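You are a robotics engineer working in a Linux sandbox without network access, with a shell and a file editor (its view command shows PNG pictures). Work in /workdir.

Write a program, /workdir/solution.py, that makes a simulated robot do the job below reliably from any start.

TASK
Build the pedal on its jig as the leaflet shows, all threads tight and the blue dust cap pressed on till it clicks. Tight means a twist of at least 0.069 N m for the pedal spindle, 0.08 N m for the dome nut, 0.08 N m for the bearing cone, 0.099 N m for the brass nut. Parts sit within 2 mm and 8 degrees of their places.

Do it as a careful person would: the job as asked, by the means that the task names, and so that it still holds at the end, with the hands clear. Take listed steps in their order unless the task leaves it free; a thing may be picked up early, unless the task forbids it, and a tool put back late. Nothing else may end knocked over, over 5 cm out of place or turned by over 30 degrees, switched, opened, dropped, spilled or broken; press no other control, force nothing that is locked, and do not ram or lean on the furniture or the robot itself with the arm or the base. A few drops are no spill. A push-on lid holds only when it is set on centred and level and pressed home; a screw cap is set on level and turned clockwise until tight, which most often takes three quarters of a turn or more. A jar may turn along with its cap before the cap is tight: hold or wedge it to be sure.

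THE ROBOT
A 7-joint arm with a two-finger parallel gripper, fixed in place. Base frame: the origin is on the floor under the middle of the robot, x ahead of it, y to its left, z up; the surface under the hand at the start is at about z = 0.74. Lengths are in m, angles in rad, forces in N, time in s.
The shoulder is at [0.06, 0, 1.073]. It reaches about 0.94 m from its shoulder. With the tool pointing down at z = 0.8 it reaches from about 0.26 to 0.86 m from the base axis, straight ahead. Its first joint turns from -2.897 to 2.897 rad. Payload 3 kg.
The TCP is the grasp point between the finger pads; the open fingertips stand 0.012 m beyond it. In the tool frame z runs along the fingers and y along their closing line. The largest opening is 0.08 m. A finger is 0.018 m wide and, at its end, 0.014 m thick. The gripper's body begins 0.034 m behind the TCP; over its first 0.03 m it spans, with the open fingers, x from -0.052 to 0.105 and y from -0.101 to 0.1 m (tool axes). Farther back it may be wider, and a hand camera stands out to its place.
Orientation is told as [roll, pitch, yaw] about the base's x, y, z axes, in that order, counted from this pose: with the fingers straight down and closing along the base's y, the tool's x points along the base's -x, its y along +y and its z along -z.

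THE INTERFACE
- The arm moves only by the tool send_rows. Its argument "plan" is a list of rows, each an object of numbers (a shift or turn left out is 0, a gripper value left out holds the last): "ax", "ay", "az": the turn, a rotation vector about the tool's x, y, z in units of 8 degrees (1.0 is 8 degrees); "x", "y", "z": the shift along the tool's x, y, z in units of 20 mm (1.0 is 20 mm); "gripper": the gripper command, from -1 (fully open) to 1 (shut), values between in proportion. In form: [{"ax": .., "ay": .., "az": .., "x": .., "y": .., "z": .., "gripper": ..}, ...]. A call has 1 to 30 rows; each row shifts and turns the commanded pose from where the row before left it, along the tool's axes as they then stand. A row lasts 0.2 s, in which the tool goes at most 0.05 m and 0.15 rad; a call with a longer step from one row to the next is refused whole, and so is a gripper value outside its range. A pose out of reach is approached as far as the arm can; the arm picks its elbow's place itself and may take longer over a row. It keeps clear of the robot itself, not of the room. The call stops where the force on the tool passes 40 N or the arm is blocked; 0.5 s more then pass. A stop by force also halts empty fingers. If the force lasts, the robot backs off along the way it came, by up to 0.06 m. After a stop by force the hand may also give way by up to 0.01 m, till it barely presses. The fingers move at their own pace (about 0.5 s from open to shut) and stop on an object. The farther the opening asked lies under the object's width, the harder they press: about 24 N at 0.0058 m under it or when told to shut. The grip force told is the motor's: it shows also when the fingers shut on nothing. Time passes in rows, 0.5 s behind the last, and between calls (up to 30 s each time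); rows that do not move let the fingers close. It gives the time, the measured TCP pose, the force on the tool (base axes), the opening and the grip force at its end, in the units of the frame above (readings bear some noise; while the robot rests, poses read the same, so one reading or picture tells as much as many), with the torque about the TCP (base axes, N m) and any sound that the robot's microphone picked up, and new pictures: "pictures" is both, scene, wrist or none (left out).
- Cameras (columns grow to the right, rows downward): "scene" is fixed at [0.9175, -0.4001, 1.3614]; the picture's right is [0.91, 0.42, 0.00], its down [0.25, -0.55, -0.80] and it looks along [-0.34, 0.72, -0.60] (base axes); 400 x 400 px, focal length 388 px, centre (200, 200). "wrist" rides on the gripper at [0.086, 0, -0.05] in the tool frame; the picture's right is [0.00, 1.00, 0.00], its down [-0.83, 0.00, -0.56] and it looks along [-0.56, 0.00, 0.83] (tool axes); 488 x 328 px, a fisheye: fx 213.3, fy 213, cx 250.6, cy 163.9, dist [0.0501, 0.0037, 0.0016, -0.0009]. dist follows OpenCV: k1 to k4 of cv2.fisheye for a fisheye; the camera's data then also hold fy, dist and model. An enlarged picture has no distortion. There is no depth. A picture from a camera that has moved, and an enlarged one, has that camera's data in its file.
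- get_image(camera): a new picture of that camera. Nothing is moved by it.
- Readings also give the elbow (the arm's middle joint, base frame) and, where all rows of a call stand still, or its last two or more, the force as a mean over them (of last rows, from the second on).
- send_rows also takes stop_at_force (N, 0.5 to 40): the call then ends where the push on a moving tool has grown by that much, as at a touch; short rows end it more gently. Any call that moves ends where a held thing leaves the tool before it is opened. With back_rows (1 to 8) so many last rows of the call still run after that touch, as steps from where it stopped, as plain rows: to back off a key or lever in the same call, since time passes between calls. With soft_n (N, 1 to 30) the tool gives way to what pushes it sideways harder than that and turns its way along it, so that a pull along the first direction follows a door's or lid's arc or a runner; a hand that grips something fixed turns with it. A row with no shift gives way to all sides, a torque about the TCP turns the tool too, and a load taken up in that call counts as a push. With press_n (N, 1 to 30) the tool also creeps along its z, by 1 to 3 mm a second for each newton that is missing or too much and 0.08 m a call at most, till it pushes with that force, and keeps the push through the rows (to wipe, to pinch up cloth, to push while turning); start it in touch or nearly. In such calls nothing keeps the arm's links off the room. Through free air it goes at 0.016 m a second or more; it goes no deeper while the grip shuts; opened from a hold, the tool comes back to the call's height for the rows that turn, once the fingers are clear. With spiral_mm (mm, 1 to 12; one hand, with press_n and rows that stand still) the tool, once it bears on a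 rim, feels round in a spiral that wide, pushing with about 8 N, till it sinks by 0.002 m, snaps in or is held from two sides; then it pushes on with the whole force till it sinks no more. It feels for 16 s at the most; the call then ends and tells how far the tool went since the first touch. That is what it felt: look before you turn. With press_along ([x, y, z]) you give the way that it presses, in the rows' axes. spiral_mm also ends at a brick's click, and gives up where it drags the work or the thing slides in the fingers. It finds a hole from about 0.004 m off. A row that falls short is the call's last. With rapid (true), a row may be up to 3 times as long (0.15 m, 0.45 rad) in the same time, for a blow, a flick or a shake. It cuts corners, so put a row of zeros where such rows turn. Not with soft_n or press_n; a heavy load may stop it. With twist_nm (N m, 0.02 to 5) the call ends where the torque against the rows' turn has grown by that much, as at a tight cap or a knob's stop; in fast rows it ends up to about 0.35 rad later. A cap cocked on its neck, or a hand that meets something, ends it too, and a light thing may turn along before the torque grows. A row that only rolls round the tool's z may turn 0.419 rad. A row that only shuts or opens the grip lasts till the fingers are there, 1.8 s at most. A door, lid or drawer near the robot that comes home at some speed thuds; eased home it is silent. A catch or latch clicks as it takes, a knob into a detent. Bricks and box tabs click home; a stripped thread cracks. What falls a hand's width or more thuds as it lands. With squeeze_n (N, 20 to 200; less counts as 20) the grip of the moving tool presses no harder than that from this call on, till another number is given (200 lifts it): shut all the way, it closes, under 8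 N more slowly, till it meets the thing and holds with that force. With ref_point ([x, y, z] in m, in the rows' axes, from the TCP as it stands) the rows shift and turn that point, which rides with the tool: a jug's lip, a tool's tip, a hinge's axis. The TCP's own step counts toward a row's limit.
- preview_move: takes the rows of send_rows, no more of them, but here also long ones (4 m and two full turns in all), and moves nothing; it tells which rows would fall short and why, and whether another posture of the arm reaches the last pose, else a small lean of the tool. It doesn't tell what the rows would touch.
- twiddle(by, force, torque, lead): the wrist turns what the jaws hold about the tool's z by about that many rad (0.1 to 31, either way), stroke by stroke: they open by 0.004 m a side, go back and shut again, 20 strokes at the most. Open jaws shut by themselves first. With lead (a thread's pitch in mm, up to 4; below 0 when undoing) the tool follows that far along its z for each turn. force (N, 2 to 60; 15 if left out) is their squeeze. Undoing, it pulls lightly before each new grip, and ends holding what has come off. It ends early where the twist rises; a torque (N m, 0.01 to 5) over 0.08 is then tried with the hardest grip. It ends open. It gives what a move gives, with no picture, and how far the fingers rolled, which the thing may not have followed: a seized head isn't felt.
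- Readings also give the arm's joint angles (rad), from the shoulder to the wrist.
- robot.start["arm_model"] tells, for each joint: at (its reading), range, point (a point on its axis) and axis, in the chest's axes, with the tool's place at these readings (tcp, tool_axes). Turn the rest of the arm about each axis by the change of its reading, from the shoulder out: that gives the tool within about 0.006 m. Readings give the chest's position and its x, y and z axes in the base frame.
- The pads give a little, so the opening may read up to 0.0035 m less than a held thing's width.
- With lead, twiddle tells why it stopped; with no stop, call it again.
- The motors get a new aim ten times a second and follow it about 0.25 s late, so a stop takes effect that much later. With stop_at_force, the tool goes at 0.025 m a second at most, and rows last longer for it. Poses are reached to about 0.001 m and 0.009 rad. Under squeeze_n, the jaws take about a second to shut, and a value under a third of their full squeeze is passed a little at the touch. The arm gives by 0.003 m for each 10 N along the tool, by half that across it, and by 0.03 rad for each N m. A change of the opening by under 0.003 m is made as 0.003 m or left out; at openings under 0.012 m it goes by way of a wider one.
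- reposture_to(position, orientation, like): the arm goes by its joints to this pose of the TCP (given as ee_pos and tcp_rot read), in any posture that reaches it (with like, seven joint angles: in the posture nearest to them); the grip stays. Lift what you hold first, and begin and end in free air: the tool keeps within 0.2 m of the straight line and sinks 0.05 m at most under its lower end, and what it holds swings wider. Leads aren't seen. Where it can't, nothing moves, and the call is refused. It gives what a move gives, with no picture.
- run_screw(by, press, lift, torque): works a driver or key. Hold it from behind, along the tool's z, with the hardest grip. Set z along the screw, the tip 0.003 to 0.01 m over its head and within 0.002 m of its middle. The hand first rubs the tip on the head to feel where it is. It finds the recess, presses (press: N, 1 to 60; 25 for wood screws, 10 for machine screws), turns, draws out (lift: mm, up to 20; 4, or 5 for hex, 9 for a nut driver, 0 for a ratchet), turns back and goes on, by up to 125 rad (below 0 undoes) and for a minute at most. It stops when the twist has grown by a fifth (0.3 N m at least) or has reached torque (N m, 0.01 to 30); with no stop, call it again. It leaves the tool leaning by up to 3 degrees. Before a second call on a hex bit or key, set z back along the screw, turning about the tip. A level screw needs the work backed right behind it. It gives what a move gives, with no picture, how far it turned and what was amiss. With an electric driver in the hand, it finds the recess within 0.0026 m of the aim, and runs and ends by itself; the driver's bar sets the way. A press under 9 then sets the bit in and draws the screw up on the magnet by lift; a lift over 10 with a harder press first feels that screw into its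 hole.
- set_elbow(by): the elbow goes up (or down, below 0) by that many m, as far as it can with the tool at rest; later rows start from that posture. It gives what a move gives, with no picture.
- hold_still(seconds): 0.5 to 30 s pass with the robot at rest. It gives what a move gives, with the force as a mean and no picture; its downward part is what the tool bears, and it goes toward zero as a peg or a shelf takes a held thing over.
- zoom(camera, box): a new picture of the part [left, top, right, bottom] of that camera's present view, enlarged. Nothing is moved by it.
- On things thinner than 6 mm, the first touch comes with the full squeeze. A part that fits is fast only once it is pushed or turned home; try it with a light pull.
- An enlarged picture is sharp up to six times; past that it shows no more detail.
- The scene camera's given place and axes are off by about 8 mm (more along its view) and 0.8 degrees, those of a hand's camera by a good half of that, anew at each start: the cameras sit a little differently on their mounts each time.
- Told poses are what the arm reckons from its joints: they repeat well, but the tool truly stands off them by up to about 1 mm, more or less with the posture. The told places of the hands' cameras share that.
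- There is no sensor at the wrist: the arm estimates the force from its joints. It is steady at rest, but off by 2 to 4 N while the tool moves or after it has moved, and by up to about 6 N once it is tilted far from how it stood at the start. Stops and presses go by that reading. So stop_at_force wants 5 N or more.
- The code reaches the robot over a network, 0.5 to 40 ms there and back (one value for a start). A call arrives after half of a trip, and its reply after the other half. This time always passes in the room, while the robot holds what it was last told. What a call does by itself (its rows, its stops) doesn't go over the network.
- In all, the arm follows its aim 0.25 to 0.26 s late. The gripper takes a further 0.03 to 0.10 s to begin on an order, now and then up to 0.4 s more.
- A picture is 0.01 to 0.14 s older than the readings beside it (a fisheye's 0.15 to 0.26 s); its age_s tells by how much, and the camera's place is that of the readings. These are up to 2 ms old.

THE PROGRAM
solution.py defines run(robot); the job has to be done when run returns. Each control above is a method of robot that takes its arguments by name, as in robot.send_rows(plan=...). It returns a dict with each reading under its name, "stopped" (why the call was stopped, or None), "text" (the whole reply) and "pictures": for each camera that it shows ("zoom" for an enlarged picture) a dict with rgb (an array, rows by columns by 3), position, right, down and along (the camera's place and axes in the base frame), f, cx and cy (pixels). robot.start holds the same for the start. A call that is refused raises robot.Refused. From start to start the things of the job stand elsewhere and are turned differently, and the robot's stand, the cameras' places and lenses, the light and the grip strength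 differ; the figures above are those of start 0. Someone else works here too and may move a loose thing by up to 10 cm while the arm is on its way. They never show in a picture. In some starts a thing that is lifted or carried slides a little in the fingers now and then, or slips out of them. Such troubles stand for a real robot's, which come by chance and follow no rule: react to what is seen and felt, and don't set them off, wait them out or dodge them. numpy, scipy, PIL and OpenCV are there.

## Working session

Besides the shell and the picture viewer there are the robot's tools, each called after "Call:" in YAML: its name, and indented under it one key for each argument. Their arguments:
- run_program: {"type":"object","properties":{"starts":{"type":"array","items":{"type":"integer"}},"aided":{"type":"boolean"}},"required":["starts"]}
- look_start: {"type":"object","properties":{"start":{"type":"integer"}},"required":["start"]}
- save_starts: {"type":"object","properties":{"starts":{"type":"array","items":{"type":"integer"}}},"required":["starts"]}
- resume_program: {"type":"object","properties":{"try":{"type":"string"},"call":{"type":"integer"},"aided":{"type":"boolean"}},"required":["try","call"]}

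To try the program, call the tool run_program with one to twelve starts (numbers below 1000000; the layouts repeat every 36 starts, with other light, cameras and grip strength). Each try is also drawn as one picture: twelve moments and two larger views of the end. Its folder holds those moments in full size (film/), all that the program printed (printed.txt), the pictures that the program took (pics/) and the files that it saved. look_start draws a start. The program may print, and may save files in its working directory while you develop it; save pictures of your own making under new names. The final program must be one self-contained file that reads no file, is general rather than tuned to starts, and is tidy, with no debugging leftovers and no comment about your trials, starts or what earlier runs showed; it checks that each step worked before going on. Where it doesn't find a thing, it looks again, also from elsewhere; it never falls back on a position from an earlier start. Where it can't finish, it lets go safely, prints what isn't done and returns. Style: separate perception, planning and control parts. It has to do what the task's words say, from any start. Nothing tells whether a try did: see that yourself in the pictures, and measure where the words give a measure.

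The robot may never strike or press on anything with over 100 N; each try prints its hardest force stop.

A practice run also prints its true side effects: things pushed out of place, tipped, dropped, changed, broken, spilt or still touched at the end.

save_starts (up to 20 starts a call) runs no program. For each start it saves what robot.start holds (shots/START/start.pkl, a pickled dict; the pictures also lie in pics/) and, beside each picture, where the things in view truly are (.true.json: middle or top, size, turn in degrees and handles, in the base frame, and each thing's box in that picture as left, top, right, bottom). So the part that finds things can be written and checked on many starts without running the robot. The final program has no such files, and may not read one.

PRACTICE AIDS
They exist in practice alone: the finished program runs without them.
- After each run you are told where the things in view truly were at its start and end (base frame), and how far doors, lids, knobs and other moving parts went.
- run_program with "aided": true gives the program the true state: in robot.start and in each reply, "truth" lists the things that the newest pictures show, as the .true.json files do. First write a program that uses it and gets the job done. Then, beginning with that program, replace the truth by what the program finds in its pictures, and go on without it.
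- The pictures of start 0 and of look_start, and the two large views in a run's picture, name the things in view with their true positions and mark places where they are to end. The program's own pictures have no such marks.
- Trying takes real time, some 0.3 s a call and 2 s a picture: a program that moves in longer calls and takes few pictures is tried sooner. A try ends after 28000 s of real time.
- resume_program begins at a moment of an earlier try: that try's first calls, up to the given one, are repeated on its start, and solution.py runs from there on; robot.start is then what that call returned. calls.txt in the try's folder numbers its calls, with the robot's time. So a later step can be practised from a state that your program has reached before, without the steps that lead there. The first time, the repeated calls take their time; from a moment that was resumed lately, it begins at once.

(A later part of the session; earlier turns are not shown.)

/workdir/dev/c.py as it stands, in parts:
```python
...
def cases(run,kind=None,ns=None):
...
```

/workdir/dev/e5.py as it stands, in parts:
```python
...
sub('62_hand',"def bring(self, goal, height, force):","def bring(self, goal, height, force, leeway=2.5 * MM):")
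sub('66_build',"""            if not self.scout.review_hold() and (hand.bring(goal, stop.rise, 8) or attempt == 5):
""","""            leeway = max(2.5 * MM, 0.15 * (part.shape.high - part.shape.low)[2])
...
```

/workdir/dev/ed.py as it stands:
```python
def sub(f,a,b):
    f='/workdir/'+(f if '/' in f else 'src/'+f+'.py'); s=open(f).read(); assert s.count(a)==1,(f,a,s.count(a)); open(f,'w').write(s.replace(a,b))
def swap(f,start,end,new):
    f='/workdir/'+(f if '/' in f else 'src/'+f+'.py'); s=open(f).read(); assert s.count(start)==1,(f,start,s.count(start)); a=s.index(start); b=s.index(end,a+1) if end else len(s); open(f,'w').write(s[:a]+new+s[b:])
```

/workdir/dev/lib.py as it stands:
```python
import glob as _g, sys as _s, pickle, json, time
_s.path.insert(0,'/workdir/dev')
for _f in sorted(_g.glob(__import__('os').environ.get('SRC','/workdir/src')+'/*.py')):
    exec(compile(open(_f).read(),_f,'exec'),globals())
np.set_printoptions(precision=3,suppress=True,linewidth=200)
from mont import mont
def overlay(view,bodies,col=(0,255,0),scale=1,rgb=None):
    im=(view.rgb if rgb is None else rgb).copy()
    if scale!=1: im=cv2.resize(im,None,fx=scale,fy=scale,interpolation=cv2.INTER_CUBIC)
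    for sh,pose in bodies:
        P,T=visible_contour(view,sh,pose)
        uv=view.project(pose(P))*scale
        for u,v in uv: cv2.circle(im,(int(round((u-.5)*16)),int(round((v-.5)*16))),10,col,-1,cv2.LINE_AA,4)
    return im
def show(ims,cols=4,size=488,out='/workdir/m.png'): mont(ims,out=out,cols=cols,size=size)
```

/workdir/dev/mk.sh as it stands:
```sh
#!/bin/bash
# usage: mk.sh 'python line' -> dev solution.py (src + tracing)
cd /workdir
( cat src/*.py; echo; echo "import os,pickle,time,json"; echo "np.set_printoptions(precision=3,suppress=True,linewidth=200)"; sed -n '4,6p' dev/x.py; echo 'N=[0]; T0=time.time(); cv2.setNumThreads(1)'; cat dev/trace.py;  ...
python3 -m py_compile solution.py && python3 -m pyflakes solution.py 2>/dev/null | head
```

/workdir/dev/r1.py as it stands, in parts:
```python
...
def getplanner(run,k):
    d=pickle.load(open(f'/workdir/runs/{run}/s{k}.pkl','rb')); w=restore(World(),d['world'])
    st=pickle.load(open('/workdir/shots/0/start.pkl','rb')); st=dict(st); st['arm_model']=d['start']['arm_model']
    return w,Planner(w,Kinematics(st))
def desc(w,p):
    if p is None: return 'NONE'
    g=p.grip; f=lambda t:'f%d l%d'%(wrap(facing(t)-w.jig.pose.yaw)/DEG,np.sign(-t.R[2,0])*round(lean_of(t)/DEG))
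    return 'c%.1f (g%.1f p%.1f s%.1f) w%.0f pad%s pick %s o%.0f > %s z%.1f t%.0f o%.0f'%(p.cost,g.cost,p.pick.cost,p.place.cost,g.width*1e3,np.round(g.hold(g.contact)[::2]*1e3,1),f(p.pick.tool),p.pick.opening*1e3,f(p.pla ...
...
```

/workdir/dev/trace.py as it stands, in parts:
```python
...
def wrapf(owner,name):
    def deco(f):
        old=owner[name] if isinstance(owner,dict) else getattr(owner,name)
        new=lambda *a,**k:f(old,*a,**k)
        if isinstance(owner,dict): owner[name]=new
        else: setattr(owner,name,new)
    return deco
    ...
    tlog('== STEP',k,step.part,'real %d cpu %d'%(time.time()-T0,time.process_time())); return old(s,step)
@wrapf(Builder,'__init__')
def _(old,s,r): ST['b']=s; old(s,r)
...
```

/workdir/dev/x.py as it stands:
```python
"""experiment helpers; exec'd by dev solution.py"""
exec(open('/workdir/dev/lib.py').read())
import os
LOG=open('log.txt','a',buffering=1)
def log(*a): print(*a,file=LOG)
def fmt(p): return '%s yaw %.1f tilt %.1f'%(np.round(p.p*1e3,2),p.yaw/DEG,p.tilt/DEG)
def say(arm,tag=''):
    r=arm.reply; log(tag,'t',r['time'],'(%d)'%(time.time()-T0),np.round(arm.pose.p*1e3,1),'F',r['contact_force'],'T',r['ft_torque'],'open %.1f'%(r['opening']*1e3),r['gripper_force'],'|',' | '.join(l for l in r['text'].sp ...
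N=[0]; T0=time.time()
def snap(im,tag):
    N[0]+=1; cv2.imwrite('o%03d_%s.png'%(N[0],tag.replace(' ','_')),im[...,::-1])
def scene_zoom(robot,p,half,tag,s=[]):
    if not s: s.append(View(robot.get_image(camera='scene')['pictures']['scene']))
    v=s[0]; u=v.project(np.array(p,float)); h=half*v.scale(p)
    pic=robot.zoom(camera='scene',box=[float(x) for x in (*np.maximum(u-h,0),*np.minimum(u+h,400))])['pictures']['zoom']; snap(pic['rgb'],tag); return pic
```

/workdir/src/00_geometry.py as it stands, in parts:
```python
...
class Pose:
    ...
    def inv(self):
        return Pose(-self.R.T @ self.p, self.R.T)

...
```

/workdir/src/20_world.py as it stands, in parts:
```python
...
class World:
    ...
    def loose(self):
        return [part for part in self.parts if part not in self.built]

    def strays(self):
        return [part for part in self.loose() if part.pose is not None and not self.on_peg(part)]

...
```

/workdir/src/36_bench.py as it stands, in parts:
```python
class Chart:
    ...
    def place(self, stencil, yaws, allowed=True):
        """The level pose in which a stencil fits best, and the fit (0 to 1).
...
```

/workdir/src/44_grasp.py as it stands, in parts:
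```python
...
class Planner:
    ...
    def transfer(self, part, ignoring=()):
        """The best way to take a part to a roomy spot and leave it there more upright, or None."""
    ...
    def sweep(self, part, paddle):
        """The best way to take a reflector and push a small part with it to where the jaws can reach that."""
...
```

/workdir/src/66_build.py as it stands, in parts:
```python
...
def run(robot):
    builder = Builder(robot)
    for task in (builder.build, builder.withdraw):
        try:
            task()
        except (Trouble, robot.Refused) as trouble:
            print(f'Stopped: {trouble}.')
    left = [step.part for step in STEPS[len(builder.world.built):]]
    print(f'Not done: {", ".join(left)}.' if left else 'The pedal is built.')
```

```bash
cd /workdir/dev && cat c.py; grep -n -A8 "def getplanner" *.py; grep -H "plan sweep" ../runs/039*/log.txt ../runs/040*/log.txt -B3 | cut -c1-170
```

```text
import sys; sys.path.insert(0,'/workdir/dev')
from lib import *
_t=open('/workdir/dev/trace.py').read()
exec(_t[:_t.index('ST=')]); exec(_t[_t.index('def ov('):_t.index('def pk(')]); exec(_t[_t.index('def unpk'):_t.index('LAST=99')])
def cases(run,kind=None,ns=None):
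    with open(f'/workdir/runs/{run}/cases.pkl','rb') as f:
        while True:
            try: c=pickle.load(f)
            except Exception: return
            if (kind is None or c['kind']==kind) and (ns is None or c['n'] in ns):
                w=restore(World(),c['world']); d={k:unpk(v) for k,v in c.items() if k!='world'}; d['w']=w
                if 'part' in d: d['part']=w.parts[d['part']]
                if 'step' in d: d['step']=STEPS[d['step']]
                yield d
def runs(pre): return sorted(x.split('/')[-1] for x in _g.glob(f'/workdir/runs/{pre}*'))
import glob as _g
r1.py:3:def getplanner(run,k):
r1.py-4-    d=pickle.load(open(f'/workdir/runs/{run}/s{k}.pkl','rb')); w=restore(World(),d['world'])
r1.py-5-    st=pickle.load(open('/workdir/shots/0/start.pkl','rb')); st=dict(st); st['arm_model']=d['start']['arm_model']
r1.py-6-    return w,Planner(w,Kinematics(st))
r1.py-7-def desc(w,p):
r1.py-8-    if p is None: return 'NONE'
r1.py-9-    g=p.grip; f=lambda t:'f%d l%d'%(wrap(facing(t)-w.jig.pose.yaw)/DEG,np.sign(-t.R[2,0])*round(lean_of(t)/DEG))
r1.py-10-    return 'c%.1f (g%.1f p%.1f s%.1f) w%.0f pad%s pick %s o%.0f > %s z%.1f t%.0f o%.0f'%(p.cost,g.cost,p.pick.cost,p.place.cost,g.width*1e3,np.round(g.hold(g.contact)[::2]*1e3,1),f(p.pick.tool),p.pick.opening*1e3,f(p.place.tool),w.height(p.place.tool@g.hold),(p.place.tool@g.hold).tilt/DEG,p.place.opening*1e3)
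r1.py-11-if __name__=='__main__':
../runs/039_start218/log.txt-  66  57  plan transfer dome nut NONE 0.2s
../runs/039_start218/log.txt-  71  60  look #3 reflector s0.73 FREE (161.0 -18.2 7.6 y179.3 t0.6) moved 3.4 0.5s
../runs/039_start218/log.txt-  76  63  look #4 reflector s0.75 flat (160.4 -19.1 9.0 y2.7 t0.1) moved 1.6 1.0s
../runs/039_start218/log.txt:  76  63  plan sweep dome nut c11.5 w4 pad[5 8] pick f92 l0 o14 > f164 l0 z12 o12 20.9s
--
../runs/039_start218/log.txt- 144  97  plan transfer dome nut NONE 0.2s
../runs/039_start218/log.txt- 148 100  look #10 reflector s0.73 FREE (160.9 -18.8 7.7 y-1.1 t0.9) moved 2.8 0.5s
../runs/039_start218/log.txt- 153 103  look #11 reflector s0.75 flat (160.6 -19.5 9.0 y2.5 t0.1) moved 1.7 1.0s
../runs/039_start218/log.txt: 153 103  plan sweep dome nut c9.8 w4 pad[-5  8] pick f92 l0 o14 > f-5 l0 z11 o12 13.5s
--
../runs/039_start218/log.txt- 330 228  plan transfer dome nut NONE 0.1s
../runs/039_start218/log.txt- 337 231  look #24 reflector s0.61 FREE (209.2 -10.3 1.5 y-5.0 t1.7) moved 12.6 0.5s
../runs/039_start218/log.txt- 341 234  look #25 reflector s0.75 flat (217.8 -15.7 9.1 y0.7 t0.1) moved 1.7 0.7s
../runs/039_start218/log.txt: 341 234  plan sweep dome nut c2.6 w4 pad[0 4] pick f90 l0 o14 > f84 l0 z1 o14 2.9s
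--
../runs/039_start220/log.txt- 117  84  plan transfer dome nut NONE 0.4s
../runs/039_start220/log.txt- 124  87  look #7 reflector s0.68 FREE (128.0 -18.8 6.2 y-175.2 t0.2) moved 6.1 0.5s
../runs/039_start220/log.txt- 129  90  look #8 reflector s0.66 flat (132.1 -16.8 9.7 y0.9 t0.1) moved 0.7 1.0s
../runs/039_start220/log.txt: 129  90  plan sweep dome nut c10.6 w4 pad[-5  8] pick f90 l0 o14 > f45 l0 z11 o14 6.2s
--
../runs/039_start220/log.txt- 241 164  plan transfer dome nut NONE 0.1s
../runs/039_start220/log.txt- 241 164  plan transfer dome nut NONE 0.1s
../runs/039_start220/log.txt- 246 167  look #17 reflector s0.80 flat (131.6 -18.5 10.2 y-1.8 t0.0) moved 0.4 0.4s
../runs/039_start220/log.txt: 246 167  plan sweep dome nut c9.9 w4 pad[0 4] pick f88 l0 o14 > f85 l0 z1 o14 21.9s
--
../runs/040_start254/log.txt-  66  57  plan transfer dome nut NONE 0.3s
../runs/040_start254/log.txt-  73  60  look #3 reflector s0.69 FREE (156.7 -17.8 6.3 y179.1 t0.1) moved 5.0 0.5s
../runs/040_start254/log.txt-  78  63  look #4 reflector s0.79 flat (159.9 -18.4 9.5 y2.1 t0.1) moved 0.9 1.0s
../runs/040_start254/log.txt:  78  63  plan sweep dome nut c9.5 w4 pad[5 8] pick f92 l0 o14 > f175 l0 z11 o12 13.9s
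--
../runs/040_start254/log.txt- 191 138  plan transfer dome nut NONE 0.1s
../runs/040_start254/log.txt- 196 141  look #13 reflector s0.77 FREE (160.6 -18.0 8.9 y0.4 t2.7) moved 1.4 0.5s
../runs/040_start254/log.txt- 201 144  look #14 reflector s0.76 flat (159.8 -19.6 9.3 y0.6 t0.3) moved 1.0 1.0s
../runs/040_start254/log.txt: 201 144  plan sweep dome nut c2.2 w4 pad[0 4] pick f90 l0 o14 > f-164 l0 z1 o14 32.6s
--
../runs/040_start259/log.txt- 327 151  plan transfer dome nut NONE 0.5s
../runs/040_start259/log.txt- 327 151  plan transfer dome nut NONE 0.4s
../runs/040_start259/log.txt- 333 154  look #13 reflector s0.82 flat (124.3 -0.3 9.8 y1.2 t0.2) moved 0.6 0.4s
../runs/040_start259/log.txt: 333 154  plan sweep dome nut c13.6 w4 pad[5 8] pick f-88 l0 o14 > f169 l0 z12 o14 22.8s
```

```bash
cd /workdir/dev && cat > p2.py <<'E'
from r1 import *
for a in sys.argv[1:]:
    run,n=a.split(':'); run=run.replace('/','_start'); w,pl=getplanner(run,0); c=next(cases(run,ns=[int(n)])); w=c['w']; pl.world=w; pad=c['part']; pad.pose=c['out']
    for p in w.strays():
        if p.name=='dome nut' and not pl.transfer(p,w.loose()):
            t=time.time(); r=pl.sweep(p,pad); print(a,np.round(w.jig.pose.inv()(p.centre)*1e3),desc(w,r),r and np.round((r.place.onward[-1].p-r.place.tool.p)@w.jig.pose.R*1e3),'%.0fs'%(time.time()-t),flush=True)
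E
(OMP_NUM_THREADS=1 timeout 550 python3 p2.py 039/218:4 039/218:11 039/218:25 > /tmp/a.txt 2>&1 &) ; OMP_NUM_THREADS=1 timeout 550 python3 p2.py 039/220:8 039/220:17 040/254:4 040/259:13 2>&1 | cut -c1-190; cat /tmp/a.txt
```

```text
039/220:8 [10. 21. 16.] c10.6 (g0.9 p1.0 s8.7) w4 pad[-4.5  8.5] pick f90 l0 o14 > f45 l0 z11.5 t0 o14 [-41.  41.  -0.] 13s
040/254:4 [27.  1. 16.] c8.9 (g0.9 p1.0 s7.0) w4 pad[4.5 8.5] pick f92 l0 o14 > f175 l0 z11.5 t0 o12 [ -5. -52.  -0.] 26s
040/259:13 [22. -5. 16.] c10.7 (g3.9 p1.0 s5.8) w4 pad[4.5 8.5] pick f-88 l0 o14 > f169 l0 z11.5 t0 o14 [ -5. -27.  -0.] 26s
039/218:4 [27.  1. 16.] c10.9 (g3.9 p1.0 s6.0) w4 pad[4.5 8.5] pick f92 l0 o14 > f164 l0 z11.5 t0 o12 [-14. -51.   0.] 45s
```

```bash
cd /workdir/dev && python3 - <<'E'
from ed import *
sub('66_build',"""        except (Trouble, robot.Refused) as trouble:
            print(f'Stopped: {trouble}.')""","""        except Exception as trouble:    # whatever it is, the hand is still to be freed
            print(f'Stopped: {trouble}.')""")
sub('dev/trace.py',"""@wrapf(Builder,'__init__')""","""@wrapf(Builder,'persist')
def _(old,s,*a):
    try: return old(s,*a)
    except (Trouble,s.refused): raise
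    except Exception:
        import traceback; log(traceback.format_exc()); print('CRASH'); raise
@wrapf(Builder,'__init__')""")
E
./mk.sh ''
```

```text
(no output)
```

Call:
run_program:
  starts: [20,21,22,23,24,25,26,27,28,29,30,31]

```text
start 20: the program ran to its end; ended at 4 s after 7 calls; force stops 0; side effects: none; picture: runs/041_start20/film.png
truly, at the start (base frame, m): red seal ring middle [0.353, 0.315, 0.766], turned -48.0 degrees; ball cage middle [0.393, 0.271, 0.764], turned -48.0 degrees; ball cage middle [0.434, 0.227, 0.764], turned -48.0 degrees; rod plate middle [0.572, 0.153, 0.783], turned 104.0 degrees; pedal barrel middle [0.55, 0.36, 0.785], turned -48.0 degrees; rubber block middle [0.527, 0.074, 0.775], turned -88.0 degrees; amber reflector middle [0.746, 0.103, 0.779], turned -39.0 degrees; rubber block middle [0.684, -0.084, 0.754], turned -81.0 degrees; amber reflector middle [0.791, 0.066, 0.779], turned -39.0 degrees; cup plate middle [0.432, 0.306, 0.767], turned -48.0 degrees; cone washer middle [0.754, 0.02, 0.763], turned -39.0 degrees; pedal spindle middle [0.493, 0.423, 0.816], turned -48.0 degrees; dome nut middle [0.651, -0.035, 0.746], turned 73.0 degrees; dome nut middle [0.884, 0.059, 0.756], turned -154.0 degrees; bearing cone middle [0.708, 0.056, 0.766], turned -39.0 degrees; brass nut middle [0.799, -0.017, 0.763], turned -39.0 degrees
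truly, at the end (base frame, m): red seal ring middle [0.353, 0.315, 0.766], turned -48.0 degrees; ball cage middle [0.393, 0.271, 0.764], turned -48.0 degrees; ball cage middle [0.434, 0.227, 0.764], turned -48.0 degrees; rod plate middle [0.572, 0.153, 0.783], turned 104.0 degrees; pedal barrel middle [0.55, 0.36, 0.785], turned -48.0 degrees; rubber block middle [0.527, 0.074, 0.775], turned -88.0 degrees; amber reflector middle [0.746, 0.103, 0.779], turned -39.0 degrees; rubber block middle [0.684, -0.084, 0.754], turned -81.0 degrees; amber reflector middle [0.791, 0.066, 0.779], turned -39.0 degrees; cup plate middle [0.432, 0.306, 0.767], turned -48.0 degrees; cone washer middle [0.754, 0.02, 0.763], turned -39.0 degrees; pedal spindle middle [0.493, 0.423, 0.816], turned -48.0 degrees; dome nut middle [0.651, -0.035, 0.746], turned 73.0 degrees; dome nut middle [0.884, 0.059, 0.756], turned -154.0 degrees; bearing cone middle [0.708, 0.056, 0.766], turned -39.0 degrees; brass nut middle [0.799, -0.017, 0.763], turned -39.0 degrees
Stopped: there is no way for the arm.
Not done: spindle, seal, cage, rod plate, barrel, block, block, reflector, reflector, cup plate, dome nut, dome nut, cage, cone, washer, brass nut, cap.

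start 21: the program ran to its end; ended at 1733 s after 885 calls; force stops 0; side effects: none; picture: runs/041_start21/film.png
truly, at the start (base frame, m): red seal ring middle [0.265, 0.462, 0.766], turned -54.0 degrees; ball cage middle [0.301, 0.413, 0.764], turned -54.0 degrees; ball cage middle [0.336, 0.365, 0.764], turned -54.0 degrees; rod plate middle [0.438, 0.646, 0.784], turned 89.0 degrees; pedal barrel middle [0.466, 0.485, 0.785], turned -54.0 degrees; rubber block middle [0.656, 0.347, 0.753], turned -79.0 degrees; amber reflector middle [0.634, 0.221, 0.779], turned -45.0 degrees; rubber block middle [0.589, 0.383, 0.775], turned 101.0 degrees; amber reflector middle [0.675, 0.18, 0.779], turned -45.0 degrees; cup plate middle [0.342, 0.444, 0.767], turned -54.0 degrees; cone washer middle [0.633, 0.138, 0.763], turned -45.0 degrees; pedal spindle middle [0.416, 0.554, 0.816], turned -54.0 degrees; bearing cone middle [0.592, 0.179, 0.766], turned -45.0 degrees; brass nut middle [0.674, 0.097, 0.763], turned -45.0 degrees; blue dust cap middle [0.599, -0.01, 0.754], turned -60.0 degrees; folded yellow t-shirt middle [0.159, 0.647, 0.771], turned -44.0 degrees
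truly, at the end (base frame, m): rod plate middle [0.541, 0.315, 0.843], turned -47.0 degrees; pedal barrel middle [0.541, 0.315, 0.842], turned -11.0 degrees; rubber block middle [0.518, 0.339, 0.842], turned 132.0 degrees; amber reflector middle [0.571, 0.284, 0.846], turned -47.0 degrees; rubber block middle [0.564, 0.291, 0.842], turned -47.0 degrees; cup plate middle [0.541, 0.315, 0.88], turned -48.0 degrees; dome nut middle [0.52, 0.337, 0.886], turned -70.0 degrees; dome nut middle [0.561, 0.293, 0.886], turned -6.0 degrees; blue dust cap middle [0.541, 0.315, 0.894], turned 31.0 degrees; rubber parts board middle [0.661, 0.166, 0.753], turned -45.0 degrees; pedal leaflet middle [0.746, 0.488, 0.873], turned -46.0 degrees; steel parts board middle [0.376, 0.469, 0.754], turned -54.0 degrees
The pedal is built.

start 22: the program ran to its end; ended at 1861 s after 950 calls; force stops 0; side effects: none; picture: runs/041_start22/film.png
truly, at the start (base frame, m): red seal ring middle [0.364, 0.407, 0.766], turned -49.0 degrees; ball cage middle [0.403, 0.362, 0.764], turned -49.0 degrees; ball cage middle [0.443, 0.317, 0.764], turned -49.0 degrees; rod plate middle [0.373, 0.293, 0.783], turned -12.0 degrees; pedal barrel middle [0.562, 0.448, 0.785], turned -49.0 degrees; rubber block middle [0.634, 0.133, 0.785], turned -143.0 degrees; amber reflector middle [0.723, 0.195, 0.779], turned -43.0 degrees; rubber block middle [0.504, 0.247, 0.775], turned -52.0 degrees; amber reflector middle [0.765, 0.155, 0.779], turned -43.0 degrees; cup plate middle [0.442, 0.396, 0.767], turned -49.0 degrees; cone washer middle [0.724, 0.111, 0.763], turned -43.0 degrees; pedal spindle middle [0.506, 0.512, 0.816], turned -49.0 degrees; dome nut middle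 [0.741, 0.325, 0.746], turned 101.0 degrees; dome nut middle [0.716, 0.306, 0.746], turned -133.0 degrees; bearing cone middle [0.682, 0.151, 0.766], turned -43.0 degrees; brass nut middle [0.766, 0.072, 0.763], turned -43.0 degrees
truly, at the end (base frame, m): rod plate middle [0.612, 0.315, 0.843], turned -47.0 degrees; pedal barrel middle [0.612, 0.315, 0.842], turned 7.0 degrees; rubber block middle [0.634, 0.291, 0.842], turned -48.0 degrees; amber reflector middle [0.641, 0.284, 0.846], turned -48.0 degrees; rubber block middle [0.589, 0.34, 0.842], turned 131.0 degrees; cup plate middle [0.612, 0.315, 0.88], turned -48.0 degrees; dome nut middle [0.632, 0.293, 0.886], turned -54.0 degrees; dome nut middle [0.591, 0.337, 0.886], turned 26.0 degrees; blue dust cap middle [0.612, 0.315, 0.894], turned -84.0 degrees; steel parts board middle [0.474, 0.424, 0.754], turned -49.0 degrees; rubber parts board middle [0.752, 0.14, 0.753], turned -43.0 degrees; pedal leaflet middle [0.819, 0.513, 0.873], turned -37.0 degrees
The pedal is built.

start 23: the program ran to its end; ended at 1657 s after 852 calls; force stops 1, the hardest at 40 N; side effects: none; picture: runs/041_start23/film.png
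truly, at the start (base frame, m): red seal ring middle [0.278, 0.421, 0.766], turned -42.0 degrees; ball cage middle [0.322, 0.381, 0.764], turned -42.0 degrees; ball cage middle [0.367, 0.341, 0.764], turned -42.0 degrees; rod plate middle [0.384, 0.626, 0.784], turned 73.0 degrees; pedal barrel middle [0.471, 0.484, 0.785], turned -42.0 degrees; rubber block middle [0.495, 0.107, 0.775], turned 91.0 degrees; amber reflector middle [0.632, 0.223, 0.779], turned -47.0 degrees; rubber block middle [0.612, 0.412, 0.775], turned 154.0 degrees; amber reflector middle [0.672, 0.181, 0.779], turned -47.0 degrees; cup plate middle [0.358, 0.419, 0.767], turned -42.0 degrees; cone washer middle [0.628, 0.14, 0.763], turned -47.0 degrees; pedal spindle middle [0.408, 0.541, 0.816], turned -42.0 degrees; dome nut middle [0.485, 0.191, 0.746], turned 153.0 degrees; bearing cone middle [0.588, 0.182, 0.766], turned -47.0 degrees; blue dust cap middle [0.665, 0.259, 0.764], turned -94.0 degrees; rubber parts board middle [0.657, 0.168, 0.753], turned -47.0 degrees
truly, at the end (base frame, m): rod plate middle [0.541, 0.315, 0.843], turned -47.0 degrees; pedal barrel middle [0.541, 0.315, 0.842], turned -2.0 degrees; rubber block middle [0.564, 0.291, 0.842], turned -47.0 degrees; rubber block middle [0.519, 0.339, 0.842], turned 133.0 degrees; amber reflector middle [0.512, 0.346, 0.846], turned -47.0 degrees; cup plate middle [0.541, 0.315, 0.88], turned -49.0 degrees; dome nut middle [0.562, 0.293, 0.886], turned 130.0 degrees; dome nut middle [0.521, 0.337, 0.886], turned 55.0 degrees; blue dust cap middle [0.541, 0.315, 0.894], turned 11.0 degrees; rubber parts board middle [0.657, 0.168, 0.753], turned -47.0 degrees; steel parts board middle [0.386, 0.45, 0.754], turned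 -42.0 degrees; pedal leaflet middle [0.734, 0.508, 0.873], turned -50.0 degrees
The pedal is built.

start 24: the program ran to its end; ended at 1520 s after 1048 calls; force stops 0; side effects: pedal block on the floor; picture: runs/041_start24/film.png
truly, at the start (base frame, m): red seal ring middle [0.379, 0.437, 0.766], turned -49.0 degrees; ball cage middle [0.419, 0.392, 0.764], turned -49.0 degrees; ball cage middle [0.458, 0.346, 0.764], turned -49.0 degrees; rod plate middle [0.344, 0.563, 0.783], turned -56.0 degrees; pedal barrel middle [0.578, 0.477, 0.785], turned -49.0 degrees; rubber block middle [0.607, 0.252, 0.753], turned -29.0 degrees; amber reflector middle [0.721, 0.259, 0.779], turned -36.0 degrees; rubber block middle [0.925, 0.202, 0.754], turned 73.0 degrees; amber reflector middle [0.768, 0.224, 0.779], turned -36.0 degrees; cup plate middle [0.458, 0.426, 0.767], turned -49.0 degrees; cone washer middle [0.732, 0.176, 0.763], turned -36.0 degrees; pedal spindle middle [0.522, 0.541, 0.816], turned -49.0 degrees; dome nut middle [0.813, 0.142, 0.756], turned 169.0 degrees; dome nut middle [0.668, 0.17, 0.756], turned -137.0 degrees; bearing cone middle [0.685, 0.21, 0.766], turned -36.0 degrees; brass nut middle [0.779, 0.142, 0.763], turned -36.0 degrees
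truly, at the end (base frame, m): ball cage middle [0.458, 0.346, 0.764], turned -49.0 degrees; rod plate middle [0.647, 0.35, 0.843], turned -44.0 degrees; pedal barrel middle [0.647, 0.35, 0.842], turned -5.0 degrees; rubber block middle [0.671, 0.326, 0.842], turned -44.0 degrees; amber reflector middle [0.721, 0.259, 0.779], turned -36.0 degrees; rubber block middle [0.528, -1.043, 0.013], turned 63.0 degrees; amber reflector middle [0.768, 0.224, 0.779], turned -36.0 degrees; cup plate middle [0.458, 0.426, 0.767], turned -49.0 degrees; cone washer middle [0.732, 0.176, 0.763], turned -36.0 degrees; pedal spindle middle [0.647, 0.35, 0.838], turned 52.0 degrees; dome nut middle [0.266, 0.506, 0.746], turned 158.0 degrees; dome nut middle [0.668, 0.17, 0.756], turned -137.0 degrees; bearing cone middle [0.685, 0.21, 0.766], turned -36.0 degrees; brass nut middle [0.779, 0.142, 0.763], turned -36.0 degrees; blue dust cap middle [0.574, 0.159, 0.754], turned -134.0 degrees; rubber parts board middle [0.756, 0.208, 0.753], turned -36.0 degrees
Stopped: the block was not found.
Not done: block, reflector, reflector, cup plate, dome nut, dome nut, cage, cone, washer, brass nut, cap.

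start 25: the program ran to its end; ended at 5 s after 7 calls; force stops 0; side effects: none; picture: runs/041_start25/film.png
truly, at the start (base frame, m): red seal ring middle [0.177, 0.588, 0.766], turned -45.0 degrees; ball cage middle [0.22, 0.545, 0.764], turned -45.0 degrees; ball cage middle [0.262, 0.503, 0.764], turned -45.0 degrees; rod plate middle [0.213, 0.712, 0.783], turned 60.0 degrees; pedal barrel middle [0.373, 0.641, 0.785], turned -45.0 degrees; rubber block middle [0.489, 0.255, 0.785], turned 130.0 degrees; amber reflector middle [0.505, 0.409, 0.779], turned -53.0 degrees; rubber block middle [0.388, 0.421, 0.775], turned -3.0 degrees; amber reflector middle [0.54, 0.363, 0.779], turned -53.0 degrees; cup plate middle [0.257, 0.582, 0.767], turned -45.0 degrees; cone washer middle [0.492, 0.327, 0.763], turned -53.0 degrees; pedal spindle middle [0.313, 0.701, 0.816], turned -45.0 degrees; dome nut middle [0.733, 0.376, 0.746], turned -142.0 degrees; dome nut middle [0.286, 0.441, 0.746], turned -83.0 degrees; bearing cone middle [0.457, 0.373, 0.766], turned -53.0 degrees; brass nut middle [0.527, 0.28, 0.763], turned -53.0 degrees
truly, at the end (base frame, m): red seal ring middle [0.177, 0.588, 0.766], turned -45.0 degrees; ball cage middle [0.22, 0.545, 0.764], turned -45.0 degrees; ball cage middle [0.262, 0.503, 0.764], turned -45.0 degrees; rod plate middle [0.213, 0.712, 0.783], turned 60.0 degrees; pedal barrel middle [0.373, 0.641, 0.785], turned -45.0 degrees; rubber block middle [0.489, 0.255, 0.785], turned 130.0 degrees; amber reflector middle [0.505, 0.409, 0.779], turned -53.0 degrees; rubber block middle [0.388, 0.421, 0.775], turned -3.0 degrees; amber reflector middle [0.54, 0.363, 0.779], turned -53.0 degrees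; cup plate middle [0.257, 0.582, 0.767], turned -45.0 degrees; cone washer middle [0.492, 0.327, 0.763], turned -53.0 degrees; pedal spindle middle [0.313, 0.701, 0.816], turned -45.0 degrees; dome nut middle [0.733, 0.376, 0.746], turned -142.0 degrees; dome nut middle [0.286, 0.441, 0.746], turned -83.0 degrees; bearing cone middle [0.457, 0.373, 0.766], turned -53.0 degrees; brass nut middle [0.527, 0.28, 0.763], turned -53.0 degrees
Stopped: there is no way for the arm.
Not done: spindle, seal, cage, rod plate, barrel, block, block, reflector, reflector, cup plate, dome nut, dome nut, cage, cone, washer, brass nut, cap.

start 26: the program ran to its end; ended at 1686 s after 905 calls; force stops 0; side effects: none; picture: runs/041_start26/film.png
truly, at the start (base frame, m): red seal ring middle [0.391, 0.536, 0.766], turned -49.0 degrees; ball cage middle [0.431, 0.491, 0.764], turned -49.0 degrees; ball cage middle [0.47, 0.446, 0.764], turned -49.0 degrees; rod plate middle [0.391, 0.637, 0.784], turned -51.0 degrees; pedal barrel middle [0.589, 0.577, 0.785], turned -49.0 degrees; rubber block middle [0.597, 0.34, 0.775], turned -151.0 degrees; amber reflector middle [0.73, 0.339, 0.779], turned -48.0 degrees; rubber block middle [0.703, 0.109, 0.775], turned -142.0 degrees; amber reflector middle [0.769, 0.296, 0.779], turned -48.0 degrees; cup plate middle [0.47, 0.526, 0.767], turned -49.0 degrees; cone washer middle [0.724, 0.256, 0.763], turned -48.0 degrees; pedal spindle middle [0.533, 0.641, 0.816], turned -49.0 degrees; dome nut middle [0.813, 0.148, 0.746], turned -147.0 degrees; dome nut middle [0.627, 0.281, 0.756], turned 73.0 degrees; bearing cone middle [0.685, 0.299, 0.766], turned -48.0 degrees; brass nut middle [0.763, 0.213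, 0.763], turned -48.0 degrees
truly, at the end (base frame, m): rod plate middle [0.647, 0.421, 0.843], turned -47.0 degrees; pedal barrel middle [0.647, 0.421, 0.842], turned -9.0 degrees; rubber block middle [0.67, 0.397, 0.842], turned -47.0 degrees; amber reflector middle [0.677, 0.389, 0.846], turned -47.0 degrees; rubber block middle [0.624, 0.446, 0.842], turned 132.0 degrees; cup plate middle [0.647, 0.421, 0.88], turned -48.0 degrees; dome nut middle [0.668, 0.399, 0.886], turned 60.0 degrees; dome nut middle [0.627, 0.443, 0.886], turned 51.0 degrees; blue dust cap middle [0.647, 0.421, 0.894], turned -8.0 degrees; rubber parts board middle [0.754, 0.283, 0.753], turned -48.0 degrees; steel parts board middle [0.501, 0.553, 0.754], turned -49.0 degrees; pedal leaflet middle [0.87, 0.593, 0.873], turned -40.0 degrees
The pedal is built.

start 27: the program ran to its end; ended at 1766 s after 942 calls; force stops 0; side effects: none; picture: runs/041_start27/film.png
truly, at the start (base frame, m): red seal ring middle [0.418, 0.465, 0.766], turned -47.0 degrees; ball cage middle [0.458, 0.421, 0.764], turned -47.0 degrees; ball cage middle [0.499, 0.377, 0.764], turned -47.0 degrees; rod plate middle [0.582, 0.276, 0.783], turned 21.0 degrees; pedal barrel middle [0.615, 0.511, 0.785], turned -47.0 degrees; rubber block middle [0.766, 0.437, 0.775], turned -119.0 degrees; amber reflector middle [0.812, 0.272, 0.779], turned -45.0 degrees; rubber block middle [0.656, 0.242, 0.775], turned 76.0 degrees; amber reflector middle [0.853, 0.231, 0.779], turned -45.0 degrees; cup plate middle [0.496, 0.456, 0.767], turned -47.0 degrees; pedal spindle middle [0.557, 0.574, 0.816], turned -47.0 degrees; dome nut middle [0.684, 0.424, 0.746], turned 2.0 degrees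; dome nut middle [0.658, 0.154, 0.746], turned -43.0 degrees; bearing cone middle [0.77, 0.229, 0.766], turned -45.0 degrees; blue dust cap middle [0.849, 0.297, 0.764], turned 144.0 degrees; steel parts board middle [0.527, 0.485, 0.754], turned -47.0 degrees
truly, at the end (base frame, m): rod plate middle [0.718, 0.35, 0.843], turned -47.0 degrees; pedal barrel middle [0.718, 0.35, 0.842], turned -5.0 degrees; rubber block middle [0.74, 0.326, 0.842], turned -48.0 degrees; rubber block middle [0.695, 0.374, 0.842], turned 133.0 degrees; amber reflector middle [0.689, 0.381, 0.846], turned -47.0 degrees; cup plate middle [0.718, 0.35, 0.88], turned -49.0 degrees; dome nut middle [0.698, 0.372, 0.886], turned -73.0 degrees; dome nut middle [0.738, 0.328, 0.886], turned -176.0 degrees; blue dust cap middle [0.718, 0.35, 0.894], turned -112.0 degrees; pedal leaflet middle [0.921, 0.513, 0.873], turned -43.0 degrees; rubber parts board middle [0.839, 0.217, 0.753], turned -45.0 degrees; steel parts board middle [0.527, 0.485, 0.754], turned -47.0 degrees
The pedal is built.

start 28: the program ran to its end; ended at 1655 s after 899 calls; force stops 0; side effects: none; picture: runs/041_start28/film.png
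truly, at the start (base frame, m): red seal ring middle [0.344, 0.408, 0.766], turned -27.0 degrees; ball cage middle [0.397, 0.381, 0.764], turned -27.0 degrees; ball cage middle [0.451, 0.354, 0.764], turned -27.0 degrees; rod plate middle [0.276, 0.366, 0.783], turned -46.0 degrees; pedal barrel middle [0.513, 0.519, 0.785], turned -27.0 degrees; rubber block middle [0.669, -0.037, 0.775], turned -80.0 degrees; amber reflector middle [0.734, 0.216, 0.779], turned -44.0 degrees; rubber block middle [0.505, 0.229, 0.775], turned -47.0 degrees; amber reflector middle [0.776, 0.176, 0.779], turned -44.0 degrees; cup plate middle [0.421, 0.427, 0.767], turned -27.0 degrees; pedal spindle middle [0.437, 0.558, 0.816], turned -27.0 degrees; bearing cone middle [0.692, 0.173, 0.766], turned -44.0 degrees; blue dust cap middle [0.581, 0.246, 0.754], turned 56.0 degrees
truly, at the end (base frame, m): rod plate middle [0.612, 0.315, 0.843], turned -47.0 degrees; pedal barrel middle [0.612, 0.315, 0.842], turned 16.0 degrees; rubber block middle [0.589, 0.34, 0.842], turned 132.0 degrees; rubber block middle [0.635, 0.291, 0.842], turned -47.0 degrees; amber reflector middle [0.583, 0.346, 0.846], turned -49.0 degrees; cup plate middle [0.612, 0.315, 0.88], turned -48.0 degrees; dome nut middle [0.632, 0.293, 0.886], turned 120.0 degrees; dome nut middle [0.591, 0.337, 0.886], turned 120.0 degrees; blue dust cap middle [0.612, 0.315, 0.894], turned 146.0 degrees; steel parts board middle [0.44, 0.465, 0.754], turned -27.0 degrees; rubber parts board middle [0.762, 0.162, 0.753], turned -44.0 degrees; pedal leaflet middle [0.865, 0.448, 0.873], turned -45.0 degrees
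The pedal is built.

start 29: the program ran to its end; ended at 1676 s after 875 calls; force stops 0; side effects: none; picture: runs/041_start29/film.png
truly, at the start (base frame, m): red seal ring middle [0.384, 0.434, 0.766], turned -45.0 degrees; ball cage middle [0.426, 0.391, 0.764], turned -45.0 degrees; ball cage middle [0.468, 0.349, 0.764], turned -45.0 degrees; rod plate middle [0.598, 0.27, 0.783], turned 10.0 degrees; pedal barrel middle [0.579, 0.487, 0.785], turned -45.0 degrees; rubber block middle [0.486, 0.248, 0.775], turned 16.0 degrees; amber reflector middle [0.743, 0.162, 0.779], turned -38.0 degrees; rubber block middle [0.892, 0.117, 0.785], turned 54.0 degrees; amber reflector middle [0.789, 0.126, 0.779], turned -38.0 degrees; cup plate middle [0.463, 0.428, 0.767], turned -45.0 degrees; cone washer middle [0.751, 0.079, 0.763], turned -38.0 degrees; pedal spindle middle [0.519, 0.547, 0.816], turned -45.0 degrees; dome nut middle [0.724, 0.385, 0.746], turned 12.0 degrees; dome nut middle [0.812, 0.225, 0.756], turned -10.0 degrees; bearing cone middle [0.706, 0.114, 0.766], turned -38.0 degrees; brass nut middle [0.797, 0.043, 0.763], turned -38.0 degrees
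truly, at the end (base frame, m): rod plate middle [0.682, 0.315, 0.843], turned -46.0 degrees; pedal barrel middle [0.682, 0.315, 0.842], turned -7.0 degrees; rubber block middle [0.705, 0.291, 0.842], turned -47.0 degrees; amber reflector middle [0.711, 0.283, 0.846], turned -47.0 degrees; rubber block middle [0.659, 0.339, 0.842], turned 129.0 degrees; amber reflector middle [0.653, 0.348, 0.846], turned -51.0 degrees; cup plate middle [0.683, 0.315, 0.88], turned -47.0 degrees; dome nut middle [0.703, 0.293, 0.886], turned 65.0 degrees; dome nut middle [0.662, 0.337, 0.886], turned -135.0 degrees; blue dust cap middle [0.683, 0.315, 0.894], turned 25.0 degrees; pedal leaflet middle [0.827, 0.56, 0.873], turned -29.0 degrees; rubber parts board middle [0.776, 0.11, 0.753], turned -38.0 degrees; steel parts board middle [0.493, 0.457, 0.754], turned -45.0 degrees
The pedal is built.

start 30: the program ran to its end; ended at 1727 s after 931 calls; force stops 0; side effects: none; picture: runs/041_start30/film.png
truly, at the start (base frame, m): red seal ring middle [0.4, 0.442, 0.766], turned -45.0 degrees; rod plate middle [0.432, 0.574, 0.784], turned -50.0 degrees; pedal barrel middle [0.595, 0.497, 0.785], turned -45.0 degrees; rubber block middle [0.695, 0.05, 0.775], turned -48.0 degrees; amber reflector middle [0.767, 0.253, 0.779], turned -51.0 degrees; rubber block middle [0.577, 0.252, 0.775], turned 133.0 degrees; amber reflector middle [0.803, 0.208, 0.779], turned -51.0 degrees; cup plate middle [0.48, 0.437, 0.767], turned -45.0 degrees; cone washer middle [0.757, 0.17, 0.763], turned -51.0 degrees; pedal spindle middle [0.535, 0.557, 0.816], turned -45.0 degrees; bearing cone middle [0.72, 0.215, 0.766], turned -51.0 degrees; brass nut middle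 [0.794, 0.125, 0.763], turned -51.0 degrees; blue dust cap middle [0.515, 0.267, 0.754], turned -120.0 degrees
truly, at the end (base frame, m): rod plate middle [0.647, 0.35, 0.843], turned -47.0 degrees; pedal barrel middle [0.647, 0.35, 0.842], turned -2.0 degrees; rubber block middle [0.624, 0.374, 0.842], turned 133.0 degrees; amber reflector middle [0.677, 0.319, 0.846], turned -47.0 degrees; rubber block middle [0.67, 0.326, 0.842], turned -47.0 degrees; cup plate middle [0.647, 0.35, 0.88], turned -47.0 degrees; dome nut middle [0.668, 0.328, 0.886], turned 111.0 degrees; dome nut middle [0.626, 0.372, 0.886], turned -16.0 degrees; blue dust cap middle [0.647, 0.35, 0.894], turned -60.0 degrees; pedal leaflet middle [0.875, 0.481, 0.873], turned -42.0 degrees; steel parts board middle [0.509, 0.467, 0.754], turned -45.0 degrees; rubber parts board middle [0.788, 0.195, 0.753], turned -51.0 degrees
The pedal is built.

start 31: the program ran to its end; ended at 1807 s after 991 calls; force stops 0; side effects: none; picture: runs/041_start31/film.png
truly, at the start (base frame, m): red seal ring middle [0.448, 0.512, 0.766], turned -25.0 degrees; ball cage middle [0.503, 0.487, 0.764], turned -25.0 degrees; ball cage middle [0.557, 0.462, 0.764], turned -25.0 degrees; rod plate middle [0.564, 0.327, 0.783], turned -102.0 degrees; pedal barrel middle [0.612, 0.631, 0.785], turned -25.0 degrees; rubber block middle [0.659, 0.313, 0.775], turned 137.0 degrees; amber reflector middle [0.8, 0.269, 0.779], turned -45.0 degrees; rubber block middle [0.817, 0.435, 0.775], turned -35.0 degrees; amber reflector middle [0.841, 0.228, 0.779], turned -45.0 degrees; cup plate middle [0.524, 0.534, 0.767], turned -25.0 degrees; cone washer middle [0.799, 0.185, 0.763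], turned -45.0 degrees; pedal spindle middle [0.535, 0.666, 0.816], turned -25.0 degrees; dome nut middle [0.696, 0.298, 0.746], turned -51.0 degrees; dome nut middle [0.598, 0.268, 0.746], turned 94.0 degrees; bearing cone middle [0.758, 0.226, 0.766], turned -45.0 degrees; brass nut middle [0.84, 0.145, 0.763], turned -45.0 degrees
truly, at the end (base frame, m): rod plate middle [0.718, 0.421, 0.843], turned -47.0 degrees; pedal barrel middle [0.718, 0.421, 0.842], turned 19.0 degrees; rubber block middle [0.74, 0.397, 0.842], turned -47.0 degrees; amber reflector middle [0.747, 0.39, 0.846], turned -47.0 degrees; rubber block middle [0.695, 0.445, 0.842], turned 138.0 degrees; cup plate middle [0.718, 0.421, 0.88], turned -48.0 degrees; dome nut middle [0.697, 0.443, 0.886], turned -39.0 degrees; dome nut middle [0.738, 0.399, 0.886], turned -48.0 degrees; blue dust cap middle [0.718, 0.421, 0.894], turned -66.0 degrees; pedal leaflet middle [0.824, 0.67, 0.873], turned -43.0 degrees; steel parts board middle [0.542, 0.573, 0.754], turned -25.0 degrees; rubber parts board middle [0.827, 0.214, 0.753], turned -45.0 degrees
The pedal is built.
```

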